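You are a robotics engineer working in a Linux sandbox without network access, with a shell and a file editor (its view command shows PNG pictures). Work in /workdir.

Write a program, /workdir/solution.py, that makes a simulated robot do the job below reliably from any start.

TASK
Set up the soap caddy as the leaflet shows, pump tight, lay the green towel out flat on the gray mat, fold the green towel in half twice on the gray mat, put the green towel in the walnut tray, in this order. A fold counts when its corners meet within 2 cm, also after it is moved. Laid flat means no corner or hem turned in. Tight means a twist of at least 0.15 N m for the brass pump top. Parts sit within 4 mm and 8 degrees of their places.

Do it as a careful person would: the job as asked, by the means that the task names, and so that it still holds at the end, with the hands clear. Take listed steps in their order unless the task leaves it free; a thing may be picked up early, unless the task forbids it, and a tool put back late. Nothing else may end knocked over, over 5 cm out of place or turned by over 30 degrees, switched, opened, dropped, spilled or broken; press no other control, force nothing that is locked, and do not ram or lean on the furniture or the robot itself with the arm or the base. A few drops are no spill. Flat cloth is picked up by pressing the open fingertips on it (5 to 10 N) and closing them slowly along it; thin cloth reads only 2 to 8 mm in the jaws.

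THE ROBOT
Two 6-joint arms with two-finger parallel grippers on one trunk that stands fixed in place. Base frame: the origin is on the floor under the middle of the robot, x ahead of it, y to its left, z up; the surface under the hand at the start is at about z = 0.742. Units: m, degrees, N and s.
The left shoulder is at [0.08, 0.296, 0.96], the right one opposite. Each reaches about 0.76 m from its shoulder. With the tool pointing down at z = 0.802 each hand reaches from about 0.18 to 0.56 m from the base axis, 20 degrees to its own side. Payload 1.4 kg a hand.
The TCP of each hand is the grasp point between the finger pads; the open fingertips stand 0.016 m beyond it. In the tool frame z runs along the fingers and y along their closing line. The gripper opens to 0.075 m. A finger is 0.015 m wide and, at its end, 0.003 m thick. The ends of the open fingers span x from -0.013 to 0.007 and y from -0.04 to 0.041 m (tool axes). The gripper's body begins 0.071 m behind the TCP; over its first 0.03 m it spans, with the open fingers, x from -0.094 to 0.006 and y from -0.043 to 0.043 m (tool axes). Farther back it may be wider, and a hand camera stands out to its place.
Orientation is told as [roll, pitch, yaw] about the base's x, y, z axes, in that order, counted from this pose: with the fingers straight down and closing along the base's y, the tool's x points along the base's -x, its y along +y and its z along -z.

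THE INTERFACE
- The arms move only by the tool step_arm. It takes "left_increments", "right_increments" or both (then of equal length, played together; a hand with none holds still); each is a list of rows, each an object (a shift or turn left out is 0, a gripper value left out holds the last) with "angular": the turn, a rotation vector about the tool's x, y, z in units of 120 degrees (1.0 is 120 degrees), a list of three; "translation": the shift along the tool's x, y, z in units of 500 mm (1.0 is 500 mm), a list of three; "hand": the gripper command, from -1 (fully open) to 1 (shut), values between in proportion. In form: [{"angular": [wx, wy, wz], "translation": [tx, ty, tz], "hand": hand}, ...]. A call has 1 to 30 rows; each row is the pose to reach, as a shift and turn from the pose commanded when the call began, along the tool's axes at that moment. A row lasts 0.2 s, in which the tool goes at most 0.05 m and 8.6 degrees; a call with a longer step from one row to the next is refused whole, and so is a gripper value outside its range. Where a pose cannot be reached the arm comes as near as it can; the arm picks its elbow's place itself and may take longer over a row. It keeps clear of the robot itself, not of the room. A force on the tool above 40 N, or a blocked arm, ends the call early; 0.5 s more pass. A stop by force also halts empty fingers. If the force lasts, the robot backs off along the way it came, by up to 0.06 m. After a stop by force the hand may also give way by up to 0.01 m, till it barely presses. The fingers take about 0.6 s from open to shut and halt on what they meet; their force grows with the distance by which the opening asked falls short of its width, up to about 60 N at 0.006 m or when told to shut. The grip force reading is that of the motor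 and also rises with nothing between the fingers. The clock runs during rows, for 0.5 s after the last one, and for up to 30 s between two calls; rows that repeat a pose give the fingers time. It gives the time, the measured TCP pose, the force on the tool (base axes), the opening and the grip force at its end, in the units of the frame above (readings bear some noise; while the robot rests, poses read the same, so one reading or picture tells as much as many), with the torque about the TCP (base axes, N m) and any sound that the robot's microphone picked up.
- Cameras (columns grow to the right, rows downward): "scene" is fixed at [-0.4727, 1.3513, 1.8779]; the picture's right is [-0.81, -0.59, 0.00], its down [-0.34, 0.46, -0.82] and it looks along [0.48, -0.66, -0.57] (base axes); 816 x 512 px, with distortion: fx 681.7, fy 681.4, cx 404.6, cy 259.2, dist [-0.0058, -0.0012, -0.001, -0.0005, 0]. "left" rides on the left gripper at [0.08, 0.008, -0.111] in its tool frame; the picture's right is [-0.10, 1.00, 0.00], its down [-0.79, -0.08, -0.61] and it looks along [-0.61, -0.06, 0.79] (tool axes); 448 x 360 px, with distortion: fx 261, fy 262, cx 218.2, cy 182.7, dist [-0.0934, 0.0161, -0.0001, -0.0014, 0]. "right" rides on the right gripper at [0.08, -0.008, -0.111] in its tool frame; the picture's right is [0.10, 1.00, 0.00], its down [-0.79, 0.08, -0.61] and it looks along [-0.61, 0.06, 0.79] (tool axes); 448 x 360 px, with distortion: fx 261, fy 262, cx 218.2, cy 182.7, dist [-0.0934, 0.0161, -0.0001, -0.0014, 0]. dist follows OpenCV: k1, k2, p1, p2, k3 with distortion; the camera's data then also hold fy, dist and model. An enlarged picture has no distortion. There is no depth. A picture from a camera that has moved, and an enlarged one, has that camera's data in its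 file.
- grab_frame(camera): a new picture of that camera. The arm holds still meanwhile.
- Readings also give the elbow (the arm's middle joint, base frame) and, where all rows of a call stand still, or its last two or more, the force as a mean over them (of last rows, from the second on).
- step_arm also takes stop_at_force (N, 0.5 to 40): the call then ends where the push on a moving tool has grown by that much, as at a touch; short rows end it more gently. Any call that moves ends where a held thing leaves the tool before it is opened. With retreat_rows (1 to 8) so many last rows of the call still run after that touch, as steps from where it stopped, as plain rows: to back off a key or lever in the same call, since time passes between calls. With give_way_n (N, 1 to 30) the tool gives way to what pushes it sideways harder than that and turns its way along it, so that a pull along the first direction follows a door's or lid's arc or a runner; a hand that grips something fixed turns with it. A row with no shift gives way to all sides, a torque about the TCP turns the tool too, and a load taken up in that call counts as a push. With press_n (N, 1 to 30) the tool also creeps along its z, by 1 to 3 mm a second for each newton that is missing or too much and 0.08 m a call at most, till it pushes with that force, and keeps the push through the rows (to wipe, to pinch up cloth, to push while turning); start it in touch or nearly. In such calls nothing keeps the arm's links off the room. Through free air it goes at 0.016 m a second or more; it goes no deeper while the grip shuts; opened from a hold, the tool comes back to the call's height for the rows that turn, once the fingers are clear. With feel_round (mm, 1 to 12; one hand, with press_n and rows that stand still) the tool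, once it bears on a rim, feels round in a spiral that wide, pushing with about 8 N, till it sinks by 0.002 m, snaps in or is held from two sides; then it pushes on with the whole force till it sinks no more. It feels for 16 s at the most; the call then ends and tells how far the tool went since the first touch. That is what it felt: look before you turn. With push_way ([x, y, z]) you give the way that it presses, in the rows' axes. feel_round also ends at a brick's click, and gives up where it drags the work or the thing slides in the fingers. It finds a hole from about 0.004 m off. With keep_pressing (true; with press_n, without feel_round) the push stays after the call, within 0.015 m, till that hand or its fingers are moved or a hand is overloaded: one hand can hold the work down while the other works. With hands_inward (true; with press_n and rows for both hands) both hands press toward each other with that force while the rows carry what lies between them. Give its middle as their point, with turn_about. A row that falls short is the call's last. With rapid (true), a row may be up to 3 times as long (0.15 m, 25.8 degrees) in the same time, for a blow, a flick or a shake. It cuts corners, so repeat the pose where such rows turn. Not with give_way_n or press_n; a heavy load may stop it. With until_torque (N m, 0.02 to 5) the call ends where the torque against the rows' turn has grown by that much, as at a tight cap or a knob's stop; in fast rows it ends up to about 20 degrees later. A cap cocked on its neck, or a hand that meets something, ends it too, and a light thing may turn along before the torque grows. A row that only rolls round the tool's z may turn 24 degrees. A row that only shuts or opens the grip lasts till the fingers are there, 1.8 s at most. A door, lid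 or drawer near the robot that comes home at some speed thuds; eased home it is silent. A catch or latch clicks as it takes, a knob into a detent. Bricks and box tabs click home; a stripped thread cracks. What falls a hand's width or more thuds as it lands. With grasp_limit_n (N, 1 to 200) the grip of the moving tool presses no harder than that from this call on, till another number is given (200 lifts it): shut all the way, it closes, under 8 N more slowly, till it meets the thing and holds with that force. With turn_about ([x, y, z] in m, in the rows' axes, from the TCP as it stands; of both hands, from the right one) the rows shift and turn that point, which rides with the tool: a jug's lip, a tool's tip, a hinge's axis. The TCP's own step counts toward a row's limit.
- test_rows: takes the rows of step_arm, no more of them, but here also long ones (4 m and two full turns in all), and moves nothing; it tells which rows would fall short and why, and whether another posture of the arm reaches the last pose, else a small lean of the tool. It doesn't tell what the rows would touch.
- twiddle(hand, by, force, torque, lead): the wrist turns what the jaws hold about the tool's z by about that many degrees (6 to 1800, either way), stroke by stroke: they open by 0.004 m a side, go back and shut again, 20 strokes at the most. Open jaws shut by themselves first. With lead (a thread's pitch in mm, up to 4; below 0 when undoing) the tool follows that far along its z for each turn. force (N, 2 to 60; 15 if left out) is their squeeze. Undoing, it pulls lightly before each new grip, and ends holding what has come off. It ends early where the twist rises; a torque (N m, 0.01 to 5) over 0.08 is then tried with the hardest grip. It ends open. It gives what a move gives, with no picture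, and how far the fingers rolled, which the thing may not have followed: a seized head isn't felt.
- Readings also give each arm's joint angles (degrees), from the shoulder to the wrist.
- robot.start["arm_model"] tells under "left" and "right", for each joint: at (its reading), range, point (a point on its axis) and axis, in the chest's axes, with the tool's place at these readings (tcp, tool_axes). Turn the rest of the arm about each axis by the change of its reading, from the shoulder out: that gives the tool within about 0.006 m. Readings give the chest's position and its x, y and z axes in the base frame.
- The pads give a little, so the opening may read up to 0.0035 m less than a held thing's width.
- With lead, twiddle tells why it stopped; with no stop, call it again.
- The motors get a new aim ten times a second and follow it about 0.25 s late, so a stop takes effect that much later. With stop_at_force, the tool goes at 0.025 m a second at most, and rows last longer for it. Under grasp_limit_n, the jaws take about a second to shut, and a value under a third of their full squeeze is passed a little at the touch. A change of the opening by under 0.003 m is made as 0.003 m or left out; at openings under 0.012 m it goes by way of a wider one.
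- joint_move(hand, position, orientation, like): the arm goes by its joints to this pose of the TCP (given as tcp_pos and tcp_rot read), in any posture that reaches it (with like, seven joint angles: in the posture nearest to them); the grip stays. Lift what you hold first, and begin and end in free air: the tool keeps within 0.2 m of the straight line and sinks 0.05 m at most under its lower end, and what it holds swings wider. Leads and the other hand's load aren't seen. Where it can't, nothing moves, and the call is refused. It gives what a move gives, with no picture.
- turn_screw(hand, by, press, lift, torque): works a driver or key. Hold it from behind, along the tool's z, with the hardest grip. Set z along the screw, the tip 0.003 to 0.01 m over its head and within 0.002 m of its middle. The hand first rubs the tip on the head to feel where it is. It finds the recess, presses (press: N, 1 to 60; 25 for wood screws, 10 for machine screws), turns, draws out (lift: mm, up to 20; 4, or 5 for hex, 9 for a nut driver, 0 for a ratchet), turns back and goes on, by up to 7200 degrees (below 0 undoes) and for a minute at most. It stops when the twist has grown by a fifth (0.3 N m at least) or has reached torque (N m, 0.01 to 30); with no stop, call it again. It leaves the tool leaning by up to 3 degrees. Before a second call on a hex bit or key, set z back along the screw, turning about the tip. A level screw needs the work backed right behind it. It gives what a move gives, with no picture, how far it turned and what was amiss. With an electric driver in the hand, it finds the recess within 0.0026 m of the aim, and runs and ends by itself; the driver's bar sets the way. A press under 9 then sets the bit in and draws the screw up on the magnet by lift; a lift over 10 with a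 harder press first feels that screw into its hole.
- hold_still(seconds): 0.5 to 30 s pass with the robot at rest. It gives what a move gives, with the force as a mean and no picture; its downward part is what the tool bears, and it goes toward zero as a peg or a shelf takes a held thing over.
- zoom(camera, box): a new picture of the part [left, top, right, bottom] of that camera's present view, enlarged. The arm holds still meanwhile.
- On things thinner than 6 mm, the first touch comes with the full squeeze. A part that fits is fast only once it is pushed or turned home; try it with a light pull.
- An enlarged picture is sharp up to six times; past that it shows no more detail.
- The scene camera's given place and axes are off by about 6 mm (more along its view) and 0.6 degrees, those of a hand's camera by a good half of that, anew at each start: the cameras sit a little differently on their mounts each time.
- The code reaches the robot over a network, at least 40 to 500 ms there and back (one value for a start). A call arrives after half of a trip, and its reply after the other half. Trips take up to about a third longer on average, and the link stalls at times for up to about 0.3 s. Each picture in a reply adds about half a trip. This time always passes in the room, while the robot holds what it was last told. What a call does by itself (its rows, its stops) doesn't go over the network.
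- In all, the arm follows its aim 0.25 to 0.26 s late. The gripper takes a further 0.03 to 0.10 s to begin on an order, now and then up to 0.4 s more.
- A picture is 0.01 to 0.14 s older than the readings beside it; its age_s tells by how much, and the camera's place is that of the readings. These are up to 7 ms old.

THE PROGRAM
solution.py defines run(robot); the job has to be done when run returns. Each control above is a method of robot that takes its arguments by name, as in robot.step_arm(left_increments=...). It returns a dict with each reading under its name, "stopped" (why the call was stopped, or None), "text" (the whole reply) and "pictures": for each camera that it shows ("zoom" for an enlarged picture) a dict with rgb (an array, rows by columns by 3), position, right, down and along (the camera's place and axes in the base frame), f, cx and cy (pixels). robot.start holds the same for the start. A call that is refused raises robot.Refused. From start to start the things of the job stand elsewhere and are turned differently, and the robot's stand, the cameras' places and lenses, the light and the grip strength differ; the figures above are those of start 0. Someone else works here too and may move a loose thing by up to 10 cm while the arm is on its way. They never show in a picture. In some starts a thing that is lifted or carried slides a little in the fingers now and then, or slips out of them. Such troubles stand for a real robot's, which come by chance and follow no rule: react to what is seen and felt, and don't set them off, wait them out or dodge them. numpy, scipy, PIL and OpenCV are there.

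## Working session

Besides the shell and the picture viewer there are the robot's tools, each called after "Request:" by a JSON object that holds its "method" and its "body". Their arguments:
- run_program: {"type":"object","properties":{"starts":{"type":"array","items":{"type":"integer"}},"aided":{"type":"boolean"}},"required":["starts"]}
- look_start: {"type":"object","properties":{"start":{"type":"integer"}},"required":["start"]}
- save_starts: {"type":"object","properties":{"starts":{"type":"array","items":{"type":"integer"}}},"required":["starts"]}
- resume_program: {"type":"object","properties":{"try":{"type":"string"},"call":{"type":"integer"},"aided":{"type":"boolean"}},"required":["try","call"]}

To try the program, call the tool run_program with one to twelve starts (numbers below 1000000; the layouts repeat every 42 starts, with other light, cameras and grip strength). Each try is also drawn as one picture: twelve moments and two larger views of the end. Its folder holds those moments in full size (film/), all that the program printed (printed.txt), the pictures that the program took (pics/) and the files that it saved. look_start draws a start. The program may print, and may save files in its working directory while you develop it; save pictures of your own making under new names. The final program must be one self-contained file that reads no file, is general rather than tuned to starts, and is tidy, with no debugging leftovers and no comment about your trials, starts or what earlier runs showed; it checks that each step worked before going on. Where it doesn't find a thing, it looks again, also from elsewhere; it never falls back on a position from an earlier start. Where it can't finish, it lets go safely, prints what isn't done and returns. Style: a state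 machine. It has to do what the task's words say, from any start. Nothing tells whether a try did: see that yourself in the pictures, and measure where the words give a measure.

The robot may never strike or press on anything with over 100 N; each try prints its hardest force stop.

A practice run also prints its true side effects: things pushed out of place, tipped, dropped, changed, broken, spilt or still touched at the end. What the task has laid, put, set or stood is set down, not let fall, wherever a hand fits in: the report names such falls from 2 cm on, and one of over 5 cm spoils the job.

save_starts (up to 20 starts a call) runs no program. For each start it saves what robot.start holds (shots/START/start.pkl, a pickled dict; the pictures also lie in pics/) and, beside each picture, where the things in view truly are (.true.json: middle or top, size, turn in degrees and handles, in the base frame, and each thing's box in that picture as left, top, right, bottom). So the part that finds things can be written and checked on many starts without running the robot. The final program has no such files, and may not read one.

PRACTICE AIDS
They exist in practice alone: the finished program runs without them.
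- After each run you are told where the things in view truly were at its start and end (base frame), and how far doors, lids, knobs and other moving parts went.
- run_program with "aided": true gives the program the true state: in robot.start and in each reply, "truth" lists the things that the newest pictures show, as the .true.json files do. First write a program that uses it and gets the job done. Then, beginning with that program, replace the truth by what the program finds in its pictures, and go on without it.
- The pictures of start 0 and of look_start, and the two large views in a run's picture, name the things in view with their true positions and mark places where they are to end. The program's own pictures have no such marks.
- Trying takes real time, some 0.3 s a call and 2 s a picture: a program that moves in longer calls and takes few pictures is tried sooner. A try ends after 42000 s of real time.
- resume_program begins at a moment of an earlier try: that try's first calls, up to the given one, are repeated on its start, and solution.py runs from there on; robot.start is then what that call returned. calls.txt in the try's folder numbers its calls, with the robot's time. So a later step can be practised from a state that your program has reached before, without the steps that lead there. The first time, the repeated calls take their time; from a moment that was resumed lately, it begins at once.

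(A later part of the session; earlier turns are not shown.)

```bash
cd /workdir/dev; cat src/90_job.py; cat src/60_parts.py
```

```text
# ---------------------------------------------------------------- the job

class Job:
    """The state machine. Each state does its step, checks it, and gives the next state.

    The steps with the towel are checked by the state that looks at it. A setback leads through the
    states that free the hands back to the step, which is tried a limited number of times.
    """
    LOOK = 'look at the towel'
    GOALS = ('bottle in its pocket', 'pump on and tight', 'candle in its pocket', 'dish in its pocket',
             'soap in the dish', 'towel flat on the mat', 'first fold', 'second fold', 'towel in the tray')
    CADDY_TRIES, TOWEL_TRIES = 5, 36

    def __init__(self, robot):
        self.body = Body(robot)
        self.scout = Scout(self.body)
        self.fitter = Fitter(self.body, self.scout)
        self.laundry = Laundry(self.body, self.scout)
        self.troubles = (Setback, robot.Refused)
        self.reached, self.resume = 0, None
        self.towel, self.lays, self.folds, self.carries = None, [], 0, 0
        self.caddy_states = {
            'find the things': self.find_things,
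            'seat the bottle': lambda: self.seat('bottle', 1, 'set the pump on'),
            'set the pump on': lambda: self.seat('pump', 1, 'tighten the pump'),
            'tighten the pump': self.tighten_pump,
            'seat the candle': lambda: self.seat('candle', 3, 'seat the dish'),
            'seat the dish': lambda: self.seat('dish', 4, 'seat the soap'),
            'seat the soap': lambda: self.seat('soap', 5, 'find the tray'),
            'find the tray': self.find_tray,
        }
        self.towel_states = {
            self.LOOK: self.look_at_towel,
            'shake the towel out': self.shake_out,
            'open the towel': self.open_out,
            'lay the towel flat': self.lay_flat,
            'fold the towel': self.fold,
            'put the towel in the tray': self.stow,
        }
        self.hand_states = {'set down': self.set_down, 'let go': self.let_go, 'withdraw': self.withdraw}

    def find_things(self):
        self.scout.survey_left()
        return 'seat the bottle'

    def seat(self, name, reached, following):
        if name == 'bottle':
            self.fitter.clear_the_way()
        self.fitter.place(name)
        self.reached = reached
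        return following

    def tighten_pump(self):
        if not self.fitter.tighten():
            return 'set the pump on'
        self.reached = 2
        return 'seat the candle'

    def find_tray(self):
        self.scout.survey_right()
        return self.LOOK

    def look_at_towel(self):
        """Checks the last step with the towel and chooses the one that it needs next."""
        towel = self.towel = self.laundry.locate(2 ** self.folds)
        note(self.laundry, 'look f%d a%.2f %s mis %.0f over %.0f' % (self.folds, towel.share(self.folds), (towel.size * 1e3).round(), towel.misfit(self.folds) * 1e3, towel.overhang(self.laundry.mat.pose, MAT_SIZE) * 1e3), 2)  # DEV
        in_place = self.carries < 3 if self.carries else towel.overhang(self.laundry.mat.pose, MAT_SIZE) < 0.01
        if towel.is_neat(self.folds) and in_place:
            self.reached = 6 + self.folds
            return 'fold the towel' if self.folds < 2 else 'put the towel in the tray'
        self.reached = 5
        if not self.folds and towel.share() > 0.68 and len(self.lays) < 6:
            return 'lay the towel flat'
        if not self.folds and towel.share() > 0.4 and np.ptp(towel.outline[:, 1]) > 0.36 and not self.lays:
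            return 'open the towel'
        return 'shake the towel out'

    def shake_out(self):
        self.lays, self.folds, self.carries = [], 0, 0
        self.laundry.shake_out(self.towel)
        return self.LOOK

    def open_out(self):
        self.lays.append(1)
        self.laundry.lay_out(self.towel.upper_edge(), 1)
        return self.LOOK

    def lay_flat(self):
        """Lays the towel anew by its longer edge; between two alike, by the one that trailed last time."""
        def merit(side):
            (left, _), (right, _) = self.towel.edge(side)
            return norm(left - right) - 0.02 * ([side] == self.lays[-1:]) - 0.1 * ([side] * 2 == self.lays[-2:])

        self.lays.append(max((-1, 1), key=merit))
        self.laundry.lay_out(self.towel.edge(self.lays[-1]), self.lays[-1])
        return self.LOOK

    def fold(self):
        (self.laundry.fold_across if self.folds else self.laundry.fold_lengthwise)(self.towel)
        self.folds += 1
        return self.LOOK

    def stow(self):
        self.carries += 1
        self.laundry.stow(self.towel)
        towel = self.laundry.look_in_tray()
        note(self.laundry, 'tray a%.2f %s mis %.0f over %.0f at %s' % (towel.share(2), (towel.size * 1e3).round(), towel.misfit(2) * 1e3, towel.overhang(self.laundry.tray.pose, TRAY_SIZE) * 1e3, ((towel.middle - self.laundry.tray.centre())[:2] * 1e3).round()), 2)  # DEV
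        if not towel.is_neat(2) or towel.overhang(self.laundry.tray.pose, TRAY_SIZE) > 0.004:
            return self.LOOK
        self.reached = len(self.GOALS)
        return 'withdraw'

    def set_down(self):
        """Puts down on the mat what the hands still hold."""
        body = self.body
        if self.towel:
            self.laundry.put_down()
        elif body.left.held and body.left.width > 0.012:
            body.rise(body.left)
            self.fitter.set_aside()
        return 'let go'

    def let_go(self):
        """Opens the jaws and lifts them clear; a part that they still hold is let straight down first."""
        body = self.body
        for arm in (body.left, body.right):
            if arm.held and arm.width > 0.012:
                body.glide(arm, raised(arm.pose(), TABLE - arm.held.foot()), pace=0.005, stop_at_force=12)
            if arm.held:
                arm.held.pose, arm.held = None, None
            if not arm.opening:
                body.set_jaws([arm], min(OPEN, arm.width + 0.012))
            if arm.pose()[2, 3] < TABLE + 0.15:
                body.rise(arm, 0.08)
        return self.resume

    def withdraw(self):
        for arm in (self.body.right, self.body.left):
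            self.body.park(arm)

    def after_setback(self, state):
        if state in self.hand_states:
            return {'set down': 'let go', 'let go': self.resume, 'withdraw': None}[state]
        self.resume = state if state in self.caddy_states else self.LOOK
        return 'set down'

    def run(self, state='find the things'):
        states, tries = {**self.caddy_states, **self.towel_states, **self.hand_states}, Counter()
        while state:
            tries[state] += state not in self.hand_states
            if tries[state] > (self.CADDY_TRIES if state in self.caddy_states else self.TOWEL_TRIES):
                state = 'withdraw'
            try:
                checkpoint(self.body, state, lays=self.lays, folds=self.folds)  # DEV
                state = states[state]()
            except self.troubles as trouble:
                print(f'Setback in "{state}": {trouble}')
                state = self.after_setback(state)
        missing = self.GOALS[self.reached:]
        print('Not done: ' + ', '.join(missing) if missing else 'All done')


def run(robot):
    Job(robot).run()
# ---------------------------------------------------------------- handling the parts

PAD = np.array([-0.001, 0.0, 0.009])
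TIGHT = 0.25
SPOUT = np.array([[0.018, 0, 0.04], [0.024, 0, 0.04], [0.03, 0, 0.04], [0.032, 0, 0.035]])
HOLDS = {'bottle': [(range(0, 360, 90), 0.050, (0.050, 0.062))],
         'candle': [(range(0, 360, 30), 0.042, (0.030, 0.040))],
         'dish': [((90, 270), 0.056, (0.015, 0.017, 0.019))],
         'soap': [((90, 270), 0.040, (0.018, 0.020, 0.022)), ((0, 180), 0.060, (0.018, 0.020, 0.022))],
         'pump': [(range(0, 360, 12), 0.030, (0.010, 0.014))]}
SEATS = {'bottle': ('caddy', BOTTLE_POCKET, 0.014, 90), 'candle': ('caddy', CANDLE_POCKET, 0.008, 30),
         'dish': ('caddy', DISH_POCKET, 0.006, 180), 'soap': ('dish', 0.018 * UP, 0.010, 180),
         'pump': ('bottle', (BOTTLE_HEIGHT + TUBE_LENGTH) * UP, BOTTLE_HEIGHT + TUBE_LENGTH - THREAD_START, 15)}


def spout_room(grips, widths):
    """How far the pump's spout stays from the fingers, for tool poses in the pump's frame."""
    x, y, z = np.moveaxis(apply(inverse(grips), SPOUT), -1, 0)
    inside = np.asarray(widths)[..., None] / 2 + 0.001 - np.abs(y)
    return np.max([x - 0.006, z - FINGERTIP, (z - x - 0.024) * 0.7, inside], 0).min(-1) - 0.003


def shortfall(value, least, plenty):
    """A cost that is nothing at plenty, rises to 4 toward the least, and is endless below it."""
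    return np.where(value < least, np.inf, 4 * np.clip((plenty - value) / (plenty - least), 0, 1) ** 2)


class Grips:
    """The ways to hold a part: tool poses in its own frame, widths between the jaws, and costs.

    The pump's collar can also be taken by its two ends, which serves to fetch it from a tight place.
    """

    def __init__(self, thing):
        kinds = []
        for yaws, width, heights in HOLDS[thing.name]:
            offsets = (0, -0.012, 0.012) if thing.name == 'dish' else (0,)
            yaw, tilt, height, offset = grid(np.array(yaws) * DEG, np.arange(-150, 151, 6) * DEG, heights, offsets)
            poses = hand_pose(np.stack([0 * offset, offset, height], -1), yaw, tilt) @ shift(-PAD)
            costs = (height - heights[0]) / np.ptp(heights) + 30 * np.abs(offset) + (width > 0.058)
            kinds.append((poses, np.full(len(poses), width), costs))
        if thing.name == 'pump':
            ends = np.array([hand_pose(0.01 * UP, np.arange(0, 360, 10) * DEG, 0, way * np.pi / 2) for way in (-1, 1)])
            kinds.append((np.vstack(ends) @ shift([0, 0, -FINGERTIP - 0.005]), np.full(72, 0.02), np.full(72, 2.0)))
        self.poses, self.widths, self.costs = (np.concatenate(column) for column in zip(*kinds))
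        if thing.name == 'pump':
            self.costs += shortfall(spout_room(self.poses, self.widths), 0.001, 0.008)


class Seat:
    """Where a part belongs in another thing: the poses that count, how deep it goes in, and how deep past a rim."""

    def __init__(self, things, name):
        base, mouth, self.depth, period = SEATS[name]
        self.part, self.base = things[name], things[base]
        self.rim = self.depth - TUBE_LENGTH * (name == 'pump')
        self.own_poses = shift(mouth - self.depth * UP) @ turn('z', np.arange(0, 360, period) * DEG)

    def poses(self):
        return self.base.pose @ self.own_poses

    def is_entered(self):
        """Whether the part is the pump and has its tube in the bottle."""
        offset = self.part.pose[:3, 3] - self.poses()[0, :3, 3]
        return self.rim < self.depth and norm(offset) < 0.015

    def assume_filled(self, number):
        self.part.base, self.part.pose_on_base = self.base, self.own_poses[number]
        self.part.pose = self.poses()[number]

    def is_filled(self):
        """Whether the part, as last seen, sits in its seat. If so it goes with its base from now on."""
        part = self.part
        offset, vector = min((between(pose, part.pose) for pose in self.poses()), key=lambda both: norm(both[1]))
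        if part.name == 'pump':
            offset[2] -= np.clip(offset[2], THREAD_END - THREAD_START, 0)
        if part.name in ('pump', 'candle'):
            vector[2] = 0
        filled = norm(offset) < 0.003 and norm(vector) < 4 * DEG
        if part.base: print(' filled', filled, offset * 1e3, vector / DEG)  # DEV
        part.base, part.pose_on_base = self.base if filled else None, inverse(self.base.pose) @ part.pose
        return filled


class Fitter:
    """Takes up the parts with the left hand and puts them in their seats."""

    def __init__(self, body, scout):
        self.body, self.scout, self.arm, self.things = body, scout, body.left, body.things

    def effort(self, thing, pose, grips):
        """For each grip, the cost of holding the thing so at this pose, and of coming down to it."""
        arm, costs = self.arm, np.full(len(grips.costs), np.inf)
        tools = pose @ grips.poses
        some = np.nonzero(np.isfinite(grips.costs) & (tools[:, 2, 2] < -0.15) & (np.abs(tools[:, 2, 1]) < 0.4))[0]
        joints = np.stack([arm.solve(raised(tools[some], height)) for height in (0, 0.025, 0.06)], 1)
        reach = shortfall(leeway(joints).min(1), 2 * DEG, 10 * DEG) / 2
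        obstacles = self.body.obstacles(arm, thing)
        for width in np.unique(grips.widths):
            these = np.isfinite(reach) & (grips.widths[some] == width)
            room = arm.room(joints[these], obstacles, finger_points(width + 0.008)).min(1)
            slant = np.arccos(-tools[some[these], 2, 2].clip(-1, 1))
            costs[some[these]] = (reach[these] + shortfall(room, 0.0005, 0.008) + 0.6 * slant ** 2
                                  + 0.6 * joints[these, 0, 4] ** 2 + 0.1 * joints[these, 0, 5] ** 2)
        return costs

    def stopovers(self, thing):
        """Poses on the mat in which a part can be put down, to be taken up with another grip."""
        attitude = turn('x', np.pi / 2 * (thing.pose[2, 2] < -0.5))
        if thing.name == 'pump':
            attitude = max((lying for lying, _ in attitudes(thing, True)), key=lambda a: a[2] @ thing.pose[2])
        spots = apply(self.things['mat'].pose, [(0, y, 0.03) for y in (0.07, -0.06)])
        spots[:, 0] += np.clip(0.36 - spots[:, 0], -0.08, 0.08)
        spot = spots[gap(spots[:, None], 0.0, self.body.solids(thing), 0.08).argmax()]
        return shift(spot * [1, 1, 0]) @ turn('z', np.arange(0, 360, 15) * DEG) @ thing.resting(attitude, MAT_TOP)

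    def plan_stopover(self, thing, grips, setting):
        """The cost, the grip's number and the pose of the best stopover, given each grip's cost at the end."""
        taking, plans = grips.costs + self.effort(thing, thing.pose, grips), []
        for pose in self.stopovers(thing):
            there = self.effort(thing, pose, grips)
            plans.append(((taking + there).min() + (grips.costs + there + setting).min(), (taking + there).argmin(), pose))
        return min(plans, key=lambda plan: plan[0])

    def plan(self, seat):
        """The grip, its width, the number of the seat's pose to use, and the pose of a stopover if one is needed."""
        thing, grips = seat.part, Grips(seat.part)
        taking = grips.costs + self.effort(thing, thing.pose, grips)
        setting = np.array([self.effort(thing, pose, grips) + seat.is_entered() * 9 * norm(between(pose, thing.pose)[1])
                            for pose in seat.poses()])
        number, grip = np.unravel_index((taking + setting).argmin(), setting.shape)
        cost, stopover = taking[grip] + setting[number, grip], None
        if not cost < taking.min() + setting.min() + 5:
            detour = self.plan_stopover(thing, grips, setting.min(0))
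            if detour[0] + 1 < cost:
                cost, grip, stopover = detour
        if not np.isfinite(cost):
            raise Setback(f'no way to take the {thing.name}')
        print('plan', thing.name, round(cost, 1), round(taking[grip], 1), stopover is None)  # DEV
        return grips.poses[grip], grips.widths[grip], number, stopover

    def take(self, thing, grip, width, lift=0.03):
        body, arm = self.body, self.arm
        descent = arm.solve(raised(thing.pose @ grip, np.array([0.004, 0.025])))
        rooms = {extra: arm.room(descent, body.obstacles(arm, thing), finger_points(width + extra)).min()
                 for extra in np.arange(0.008, min(0.031 if width > 0.025 else 0.011, OPEN - width), 0.002)}
        arm.opening = width + max(rooms, key=lambda extra: min(extra / 2, rooms[extra]) + extra / 100)
        body.travel(arm, raised(thing.pose @ grip, 0.06))
        for height in (0.035, 0.0):
            if not self.scout.confirm([body.picture(arm, thing.centre(), 0.16)], thing):
                raise Setback(f'the {thing.name} has moved')
            goal = raised(thing.pose @ grip, height)
            if not body.glide(arm, goal, pace=0.01):
                raise Setback(f'the hand met something over the {thing.name}')
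            body.settle(arm, goal, 0.001, 2)
        body.set_jaws([arm], 0.0, 45 if thing.name == 'pump' else 25)
        print(' grip', arm.width, end='')  # DEV
        if not -0.005 < arm.width - width < 0.003:
            raise Setback(f'the jaws missed the {thing.name}')
        arm.held, arm.grasp = thing, inverse(grip)
        arm.grasp[[0, 2], 3] += apply(inverse(arm.pose()), goal[:3, 3])[[0, 2]]
        body.rise(arm, lift)
        self.check_hold()

    def take_bearings(self, anchor):
        """Corrects where the hand is taken to be, by an anchor and the things that stand around it."""
        arm, view = self.arm, self.body.picture(self.arm)
        poses = {thing: thing.pose for thing in self.scout.scenery
                 if thing.pose is not None and thing not in (anchor, arm.held) and thing.name != 'leaflet'}
        loose = dict.fromkeys(poses, firmness([0.001, 0.001, 0.0001, 0.001, 0.001, 0.01]))
        if anchor.base:
            loose[anchor.base] = firmness([0.0002, 0.0002, 0.0001, 0.001, 0.001, 0.002])
        Fit([view], loose, [anchor], self.scout.scenery).run((6, 3, 2))
        for thing, pose in poses.items():
            thing.pose = pose
        arm.slack = view.slack
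        arm.carry_along()
        print(' B', round(evidence([view], anchor, anchor.pose, self.body.solids(anchor))[0], 2), round(norm(arm.slack) * 1e3), end='')  # DEV

    def check_hold(self):
        """Looks how the part sits in the jaws, in which it may have slid."""
        arm, thing = self.arm, self.arm.held
        if arm.width < 0.012:
            self.body.lose(arm)
        view, solids = self.body.picture(arm, thing.centre(), 0.13), self.body.solids(thing)
        spread = inverse(firmness([0.0004, 0.0002, 0.0004, 0.003, 0.01, 0.003], view.tool[:3, :3]))
        if thing.name == 'pump':
            spread[3:, 3:] += np.outer(thing.pose[:3, 2], thing.pose[:3, 2]) * 0.05 ** 2
            self.scout.find_spout([view], 16)
        pose, score = self.scout.refit([view], thing, thing.pose, inverse(spread), (7, 4, 2))
        if score < 0.5:
            pad = view.tool @ shift(PAD)
            poses = pad @ turn('y', np.arange(-40, 41, 4) * DEG) @ inverse(pad) @ thing.pose
            slid = best_pose([view], thing, poses, solids, 0.024, 0.0015, view.tool[:3, (0, 2)].T)[0]
            slid, better = self.scout.refit([view], thing, slid, inverse(spread) / 10, (7, 4, 2))
            if better > score + 0.15:
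                print(' SLID', round(score, 2), end='')  # DEV
                pose, score = slid, better
        print(' H', round(score, 2), np.concatenate(between(arm.grasp, inverse(view.tool) @ pose))[[0, 2, 4]] * 1e3, end='')  # DEV
        arm.grasp = inverse(view.tool) @ pose
        arm.carry_along()

    def bring(self, pose, settle=True):
        """Moves the held part straight to a pose."""
        tool = pose @ inverse(self.arm.grasp)
        if not self.body.glide(self.arm, tool, pace=0.01 if settle else 0.004):
            raise Setback(f'the {self.arm.held.name} met something')
        if settle:
            self.body.settle(self.arm, tool)

    def insert(self, seat, goal):
        """Lowers the held part into its seat; where it stands on the rim, lifts it and tries a little aside."""
        arm, part = self.arm, seat.part
        if not seat.is_entered():
            self.body.travel(arm, raised(goal, seat.depth + 0.02) @ inverse(arm.grasp), pace=0.03)
            self.take_bearings(seat.base)
            self.check_hold()
            self.bring(raised(goal, seat.depth + 0.005))
        heights = []
        for count in range(12):
            aside = shift(heading(2.4 * count) * 0.0005 * count ** 0.5) @ goal
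            self.bring(raised(aside, seat.rim + 0.004))
            self.take_bearings(seat.base)
            self.check_hold()
            self.bring(raised(aside, seat.rim + 0.003))
            self.bring(raised(aside, -0.003), settle=False)
            heights.append(part.pose[2, 3] - goal[2, 3])
            print(' down', between(goal, part.pose)[0] * 1e3)  # DEV
            if heights[-1] < 0.4 * seat.rim - 0.001 or heights[-1] < np.median(heights) - 0.5 * seat.rim:
                break

    def put_down(self, pose):
        arm, thing = self.arm, self.arm.held
        self.body.travel(arm, raised(pose, 0.025) @ inverse(arm.grasp), pace=0.03)
        self.check_hold()
        self.bring(raised(pose, -0.002), settle=False)
        self.let_go()
        thing.pose = pose

    def let_go(self):
        """Opens the jaws and lifts them; round an upright pump they open wide enough to pass its spout."""
        body, arm = self.body, self.arm
        wide = arm.held.name == 'pump' and arm.held.pose[2, 2] > 0.9
        arm.held = None
        body.set_jaws([arm], OPEN if wide else min(OPEN, arm.width + 0.01))
        body.rise(arm)

    def set_aside(self):
        """Puts down on the mat what the hand still holds."""
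        arm, poses = self.arm, self.stopovers(self.arm.held)
        grip = SimpleNamespace(poses=inverse(arm.grasp)[None], widths=np.array([arm.width]), costs=np.zeros(1))
        self.put_down(poses[np.argmin([self.effort(arm.held, pose, grip) for pose in poses])])

    def clear_the_way(self):
        """Fetches the pump to the mat first where the seated bottle would bar the way to it."""
        bottle, pump = self.things['bottle'], self.things['pump']
        if pump.pose is None or norm(pump.centre() - ARM_BASE['left']) > 0.6:
            self.scout.inspect(self.arm, pump)
            grips, costs = Grips(pump), []
            for bottle.pose in (Seat(self.things, 'bottle').poses()[0], bottle.pose):
                costs.append((grips.costs + self.effort(pump, pump.pose, grips)).min())
            if costs[0] > costs[1] + 2:
                _, grip, stopover = self.plan_stopover(pump, grips, 0.0)
                self.take(pump, grips.poses[grip], grips.widths[grip])
                self.put_down(stopover)

    def place(self, name):
        """Puts a part in its seat, by way of a stopover if need be, until it is seen to sit there."""
        seat = Seat(self.things, name)
        for _ in range(5):
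            self.scout.inspect(self.arm, seat.part)
            if seat.is_filled():
                return
            grip, width, number, stopover = self.plan(seat)
            self.take(seat.part, grip, width, 0.001 if seat.is_entered() else 0.03)
            if stopover is None:
                self.insert(seat, seat.poses()[number])
                self.let_go()
                seat.assume_filled(number)
            else:
                self.put_down(stopover)
        raise Setback(f'the {name} does not sit in its place')

    def plan_stroke(self):
        """Tool poses for the longest clockwise turn of the pump's collar, following the thread down."""
        arm, pump = self.arm, self.things['pump']
        axis = pump.pose[:3, 3]
        yaws, best = arm.outward(axis) + np.arange(126, -127, -3) * DEG, []
        for tilt in np.arange(8, 29, 4) * DEG:
            poses = hand_pose(axis + 0.012 * UP, yaws, tilt) @ shift(-PAD)
            joints = np.array([arm.solve(poses), arm.solve(raised(poses, 0.048))])
            room = arm.room(joints, self.body.obstacles(arm, pump, pump.base), finger_points(0.05))
            free = (leeway(joints[0]) > DEG) & (leeway(joints[1], JOINT_RESERVE) > DEG) & (room > 0.008).all(0)
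            for first in np.nonzero(spout_room(inverse(pump.pose) @ poses, 0.03) > 0.004)[0]:
                length = np.append(free[first:first + 66], False).argmin()
                if length > len(best) + 2:
                    best = poses[first:first + length]
        if len(best) < 10:
            raise Setback('no way to turn the pump')
        return raised(best, -np.arange(len(best)) * THREAD_PITCH * 3 / 360)

    def twist(self, stroke, rate):
        """Turns the gripped pump along a stroke, bit by bit and bearing on it lightly; tells whether it resisted."""
        body, arm, pump = self.body, self.arm, self.things['pump']
        for bit in np.array_split(raised(stroke, -0.0015), 1 + len(stroke) // 11):
            before = bearing(arm.pose()[:3, 1])
            body.follow({arm: bit}, twist=rate, until_torque=TIGHT)
            angle = wrap(before - bearing(arm.pose()[:3, 1]))
            pump.pose = nudged(pump.pose, -angle / (2 * np.pi) * THREAD_PITCH * UP, -angle * UP)
            pump.pose_on_base = inverse(pump.base.pose) @ pump.pose
            if 'torque' in (body.reply['stopped'] or '') or body.reply['left_wrist_torque'][2] > TIGHT:
                return True
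        return False

    def stroke(self, squeeze):
        """Grips the pump from above and turns it; tells whether it stood fast, also on a second slow try."""
        body, arm, pump = self.body, self.arm, self.things['pump']
        arm.opening = 0.046
        body.travel(arm, raised(self.plan_stroke()[0], 0.048))
        if not self.scout.confirm([body.picture(arm, pump.centre(), 0.14)], pump):
            raise Setback('the pump is not on the bottle')
        stroke = self.plan_stroke()
        body.travel(arm, raised(stroke[0], 0.048), margin=0.005)
        body.glide(arm, stroke[0], pace=0.012)
        body.settle(arm, stroke[0], 0.001)
        body.set_jaws([arm], 0.0, squeeze)
        fast = self.twist(stroke, 6 * DEG)
        if fast:
            axis = pump.pose[:3, 3]
            further = shift(axis) @ turn('z', -np.arange(2, 21, 2) * DEG) @ shift(-axis) @ arm.pose()
            fast = leeway(arm.solve(further)).min() > 0 and self.twist(further, 2 * DEG)
        body.set_jaws([arm], OPEN)
        body.rise(arm)
        return fast

    def tighten(self):
        """Screws the pump down until it resists with the tight torque; tells whether it then sits low and straight."""
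        pump, seat = self.things['pump'], Seat(self.things, 'pump')
        for count in range(14):
            fast = self.stroke(33 if count < 9 else 42)
            if fast or count % 7 == 6:
                self.scout.inspect(self.arm, pump)
                if not seat.is_filled():
                    return False
                print('height', pump.pose_on_base[2, 3])  # DEV
                if fast and pump.pose_on_base[2, 3] < THREAD_END + 0.003:
                    return True
        raise Setback('the pump is not tight')
```

```bash
cd /workdir/dev; cat src/50_scout.py; cat x.py; cat t_job.py t_towel.py mk.sh ed.py build.py
```

```text
# ---------------------------------------------------------------- finding things

RINGS = ((0.2, 0.98, 0), (0.3, 1.04, 12), (0.35, 1.09, 30))
SWINGS = {'left': ((-40, 15, 70), (55, 20, -20), (-25, 5, 35)), 'right': ((-40, 5), (5, -25, -55), (-50, -15))}
PARTS = ('bottle', 'candle', 'stand', 'dish', 'soap', 'pump')
ROOM_TO_THE_RIGHT = 0.59
TABLE_AREA = ((0.12, -0.75), (0.9, 0.85))
TILES = np.stack(grid(np.arange(0.3, 0.8, 0.15), np.arange(-0.6, 0.7, 0.15), [TABLE]), -1)


def glimpse(views, thing):
    """Finds a large thing roughly, in single pictures of an arm that is not calibrated yet."""
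    tries = []
    for view in views:
        middles = TILES[norm(TILES - view.on_level([224, 70], TABLE)) < 0.2]
        tries.append(scan([view], thing, middles, np.arange(0, 360, 10) * DEG, ROBOT_BODY))
    thing.pose, score = ranked(tries)[0]
    if score < 0.35:
        raise Setback(f'the {thing.name} was not found')


class Scout:
    """Finds the things with the hands' cameras, and calibrates the arms on them."""

    def __init__(self, body):
        self.body, self.things = body, body.things
        self.scenery = list(body.things.values())

    def sweep(self, arm):
        """Views of all of the table on the arm's side."""
        views = []
        for ring, swings in zip(RINGS, SWINGS[arm.side]):
            for swing in swings:
                self.body.travel(arm, self.body.posture(arm, swing, *ring))
                views.append(self.body.picture(arm))
        return views

    def circle(self, arm, thing, distances, slant, width=None):
        """Views of a thing from different sides."""
        views, target = [], thing.centre()
        for distance in distances:
            self.body.aim(arm, target, distance, views, slant, thing)
            views.append(self.body.picture(arm, *((target, width) if width else ())))
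        return views

    def find(self, views, thing, tumbled=False):
        """Sets the pose of a thing from these views, or clears it; gives the evidence."""
        solids = self.body.solids(thing) + ROBOT_BODY
        stand, caddy, bottle = (self.things[name] for name in ('stand', 'caddy', 'bottle'))
        if np.ptp(thing.points) > 0.15:
            tries = [scan(views, thing, TILES, np.arange(-28, 29, 7) * DEG, solids)]
        else:
            tries = [seek(views, thing, self.scenery, TABLE_AREA, TABLE, tumbled)]
        if tumbled and thing.name in PARTS and caddy.pose is not None:
            area = caddy.pose[:2, 3] + [[-0.09], [0.09]]
            tries.append(seek(views, thing, self.scenery, area, TABLE + CADDY_HEIGHT, tumbled))
        for holder, height in ((stand, STAND_HEIGHT), (bottle, THREAD_START)) if thing.name == 'pump' else ():
            if holder.pose is not None:
                poses = raised(holder.pose, height) @ turn('z', np.arange(0, 360, 10) * DEG)
                tries.append(best_pose(views, thing, poses, solids, 0.03, 0.003))
        pose, score = ranked(tries)[0]
        thing.pose = pose if score > 0.15 else None
        return score

    def survey_left(self):
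        """Calibrates the left arm on the caddy and finds what stands around it."""
        arm, caddy = self.body.left, self.things['caddy']
        self.body.park(self.body.right)
        views = self.sweep(arm)
        glimpse(views[:6], caddy)
        views += self.circle(arm, caddy, [0.3, 0.22] * 4, 25 * DEG)
        calibrate(arm.rig, views, [caddy], [caddy])
        for name in ('leaflet', 'mat'):
            self.find(views[:9], self.things[name])
        for name in PARTS:
            self.find(views, self.things[name])
        loose = {thing: usual_freedom(thing) for thing in self.scenery if thing.pose is not None}
        Fit(views, loose, (), self.scenery, [arm.rig]).run((6, 3, 2))
        del self.body.unseen['table']
        if self.things['leaflet'].pose is not None:
            del self.body.unseen['ahead']

    def survey_right(self):
        """Calibrates the right arm on the mat and the tray."""
        body, mat, tray = self.body, self.things['mat'], self.things['tray']
        body.unseen['table'] = OVER_THE_TABLE
        body.park(body.left)
        views = self.sweep(body.right)
        glimpse(views[:4], tray)
        views += self.circle(body.right, tray, [0.32, 0.25] * 3, 25 * DEG)
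        calibrate(body.right.rig, views, [mat, tray], [tray])
        body.unseen['right'] = Solid(shift([0.5, mat.pose[1, 3] - ROOM_TO_THE_RIGHT - 0.5, 1]), (2, 1, 2))
        del body.unseen['table']

    def find_spout(self, views, span=180):
        pump = self.things['pump']
        spout = Thing('spout', pump.colour, pump.pieces[3:5], [])
        poses = pump.pose @ turn('z', np.arange(-span, span + 1, 4) * DEG)
        lowest = apply(poses, spout.points)[..., 2].min(1)
        poses = poses[lowest >= min(TABLE - 0.003, lowest.max())]
        pose, score = best_pose(views, spout, poses, self.body.solids(pump) + pump.solids()[:2], 0, 1)
        if score > 0.2:
            pump.pose = pose

    def find_wick(self, arm, views):
        """Turns the candle's pose over if the end that shows best belies it: only the top has the wick."""
        candle, views = self.things['candle'], list(views)
        for _ in range(4):
            facing = [unit(view.eye - candle.centre()) @ candle.pose[:3, 2] for view in views]
            best = np.abs(facing).argmax()
            if abs(facing[best]) > 0.5:
                break
            self.body.aim(arm, candle.centre(), 0.21, views[2:], 55 * DEG, candle)
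            views.append(self.body.picture(arm, candle.centre(), 0.14))
        end = apply(candle.pose, ball(0.003) * np.linspace(0, 1, 8)[:, None, None] + 2 * candle.middle * (facing[best] > 0))
        redness = sample(views[best].hue[..., 0], views[best].project(end))
        print(' wick', facing[best], np.median(redness) - redness.min())  # DEV
        if (np.median(redness) - redness.min() > 0.14) != (facing[best] > 0):
            candle.pose = candle.pose @ shift(2 * candle.middle) @ turn('x', np.pi)

    def refit(self, views, thing, pose, freedom, reaches):
        """Fits a thing in these views, starting from a pose; gives its new pose and the evidence."""
        before, thing.pose = thing.pose, pose
        caddy = self.things['caddy']
        anchors = [caddy] if thing.base else []
        Fit(views, {thing: freedom}, anchors, self.scenery, known_cameras=len(views) == 1).run(reaches)
        if thing.name == 'pump' and thing is not self.body.left.held:
            self.find_spout(views)
        pose, thing.pose = thing.pose, before
        return pose, evidence(views, thing, pose, self.body.solids(thing))[0]

    def confirm(self, views, thing):
        """Fits a thing anew, from two views on also tipped; tells whether it is still about where it was."""
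        solids = self.body.solids(thing)
        shifted = best_pose(views, thing, [thing.pose], solids, 0.006, 0.001)[0]
        pose, score = self.refit(views, thing, shifted, usual_freedom(thing), (6, 3, 2))
        print('confirm', thing.name, round(score, 2), end=' ')  # DEV
        if len(views) > 1:
            tips = [0 * UP, *heading(np.arange(8) * np.pi / 4) * 11 * DEG, *heading(np.arange(12) * np.pi / 6) * 22 * DEG]
            poses = [nudged(thing.pose, rise * UP, tip) for tip in tips for rise in (0, 0.005, 0.01)]
            start = pose if score > 0.6 else best_pose(views, thing, poses, solids, 0.012, 0.002)[0]
            tipped, better = self.refit(views, thing, start, ANY_WAY, (10, 6, 3, 2))
            print(round(better, 2), np.concatenate(between(pose, tipped))[2:5] * 1e3, end=' ')  # DEV
            if better > score + 0.05:
                pose, score = tipped, better
        print(np.concatenate(between(thing.pose, pose))[[0, 1, 2, 5]] * 1e3)  # DEV
        if score >= 0.3:
            thing.pose = pose
        return score >= 0.3

    def is_gone(self, views, thing):
        """Whether these views show the thing's place, and show it empty."""
        solids = self.body.solids(thing) + ROBOT_BODY
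        shown = [view for view in views if norm(view.eye - thing.centre()) < 0.45
                 and view.share_of(thing, solids) > 0.6]
        return bool(shown) and best_pose(shown, thing, [thing.pose], solids, 0.004, 0.001)[1] < 0.25

    def search(self, arm, thing, views):
        """Finds a thing that is not where it was: in these views, else from higher up, else all over the table."""
        self.body.unseen['table'] = OVER_THE_TABLE
        last = np.append((arm.pose() if thing.pose is None else thing.pose)[:2, 3], TABLE)
        thing.pose, views = None, list(views)
        self.follow_bases()
        for distance in (0.3, 0.36):
            self.body.aim(arm, last, distance, views[-1:])
            views.append(self.body.picture(arm))
        if self.find(views, thing, tumbled=True) < 0.4:
            views += self.sweep(arm)
            if self.find(views, thing, tumbled=True) < 0.2:
                raise Setback(f'the {thing.name} was not found')
        self.follow_bases()
        del self.body.unseen['table']

    def follow_bases(self):
        for thing in self.scenery:
            if thing.base:
                thing.pose = None if thing.base.pose is None else thing.base.pose @ thing.pose_on_base

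    def inspect(self, arm, thing):
        """Looks closely at a part from two sides, and checks that what stands around it is still there."""
        views = []
        for _ in range(4):
            if thing.pose is None:
                self.search(arm, thing, views)
            views, closer = [], []
            for _ in range(2):
                self.body.aim(arm, thing.centre(), 0.21, views, 20 * DEG, thing)
                views.append(self.body.picture(arm))
                closer.append(self.body.picture(arm, thing.centre(), 0.14))
            around = [self.things[name] for name in ('caddy',) + PARTS if name != thing.name]
            gone = [other for other in around if not other.base and (other.pose is None or self.is_gone(views, other))]
            for lost in gone:
                print('lost', lost.name)  # DEV
                self.search(arm, lost, views)
            if self.confirm(closer, thing):
                return self.find_wick(arm, closer) if thing.name == 'candle' else None
            print('lost', thing.name)  # DEV
            thing.base = None
            self.search(arm, thing, views)
        raise Setback(f'the {thing.name} could not be made out')


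def own(rec): return np.array(true_of(rec,'towel')['own_corners'])
def tell(rec,tag=''):
    g=true_of(rec,'towel')
    if g: print('!!',rec.n,tag,str((own(rec)*1e3).astype(int).tolist()).replace(', ',','),g.get('lies_open'),g.get('top_z'))
def scene(rec,at,w=.5,tag=''):
    p=pickle.load(open('/workdir/shots/%d/start.pkl'%(int(os.getcwd().split('start')[-1])%42),'rb'))['pictures']['scene']
    l=apply(inverse(stated_camera(p)),np.array(at,float)); u=np.array([p['cx'],p['cy']])+p['f']*l[:2]/l[2]; h=p['f']*w/l[2]/2
    rec.zoom(camera='scene',box=[int(v) for v in (u[0]-1.24*h,u[1]-h,u[0]+1.24*h,u[1]+h)])
_pinit=Patch.__init__
def _logged_patch(s,views,*a,**k):
    _pinit(s,views,*a,**k)
    if not os.getcwd().startswith('/workdir/runs'): return
    W=[v.shows(s.chart.points)*1. for v in views]
    im=sum(sample(v.rgb,v.project(s.chart.points))*w[...,None] for v,w in zip(views,W))/np.maximum(sum(W),1)[...,None]
    im=np.clip(im[:,:,::-1]*1.3,0,255).astype(np.uint8).copy()
    for P,c in ((s.outline,(255,255,0)),(s.unsure,(0,0,255))):
        u=np.round(s.chart.cells(P)).astype(int)[::3]; im[u[:,1],u[:,0]]=c
    im=im.transpose(1,0,2)[::-1,::-1]; im=im[100:300,70:330].copy() if len(im)>300 else np.pad(cv2.resize(im,(200,200)),((0,0),(30,30),(0,0))); cv2.putText(im,str(views[-1].n),(2,12),0,.45,(0,255,255),1)
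    cv2.imwrite('patch_%04d.png'%views[-1].n,im)
Patch.__init__=_logged_patch
Job.TOWEL_TRIES=14
def note(s,tag,level=0):
    rec=s.body.robot; g=true_of(rec,'towel'); t=''
    if g:
        c=own(rec); t=str(((c-s.centre())*1e3).astype(int).tolist()).replace(' ','')+' %.2f'%g['lies_open']
        if tag.startswith('look f1'): t=str(((c[[0,1]]-c[[3,2]])*np.sign(c[0,2]-c[3,2])*1e3)[np.argsort(-c[:2,1]),:2].round().astype(int).tolist())
        if tag.startswith(('look f2','tray')):
            u=unit((c.mean(0)-g['centre'])*[1,1,0]); sg=np.sign(u[1]); u=heading(bearing(u)+sg*35*DEG); d=(c[np.argsort(c[:,2])]-c.mean(0))*1e3
            t='out %s far %s spread %.0f'%((d@u).round(),(d@np.cross(u,UP)*sg).round(),cdist(d[:,:2],d[:,:2]).max())
        if tag.startswith('look f0'): print(t); t='%.2f'%g['lies_open']
    print('!!' if level>1 else '--',rec.n,tag,t)
    if level==1: scene(rec,s.centre()+.08*UP,.5)
def main(rec):
    Job(rec).run()
def main(rec):
    j=Job(rec); j.scout.survey_left(); j.run('find the tray')
cd /workdir/dev; cat x.py $1 > /tmp/t.py; python build.py /tmp/t.py; python -m py_compile ../solution.py
def ed(f,*pairs):
    p='/workdir/dev/src/'+f if not f.startswith('/') else f; s=open(p).read()
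    for a,b in zip(pairs[::2],pairs[1::2]):
        assert s.count(a)==1,(s.count(a),a)
        s=s.replace(a,b)
    open(p,'w').write(s)
def cut(f,a,b,new):
    """replace from the start of a up to (not including) b"""
    p='/workdir/dev/src/'+f; s=open(p).read(); assert s.count(a)==1,(s.count(a),a)
    i=s.index(a); j=s.index(b,i+len(a)) if b else len(s)
    open(p,'w').write(s[:i]+new+s[j:])
import glob,sys
# build.py [dev_tail.py] : concatenates the modules (and the recorder with a dev entry point)
s=''.join(open(f).read() for f in sorted(glob.glob('/workdir/dev/src/*.py')))
open('/workdir/dev/sol.py','w').write(s)
if len(sys.argv)>1 and sys.argv[1]!='lib':
    if sys.argv[1]=='final': s=''.join(l for l in s.splitlines(True) if not l.rstrip().endswith('# DEV'))
    else: s+=open('/workdir/dev/rec.py').read()+open(sys.argv[1]).read()
    open('/workdir/solution.py','w').write(s.rstrip()+'\n')
```

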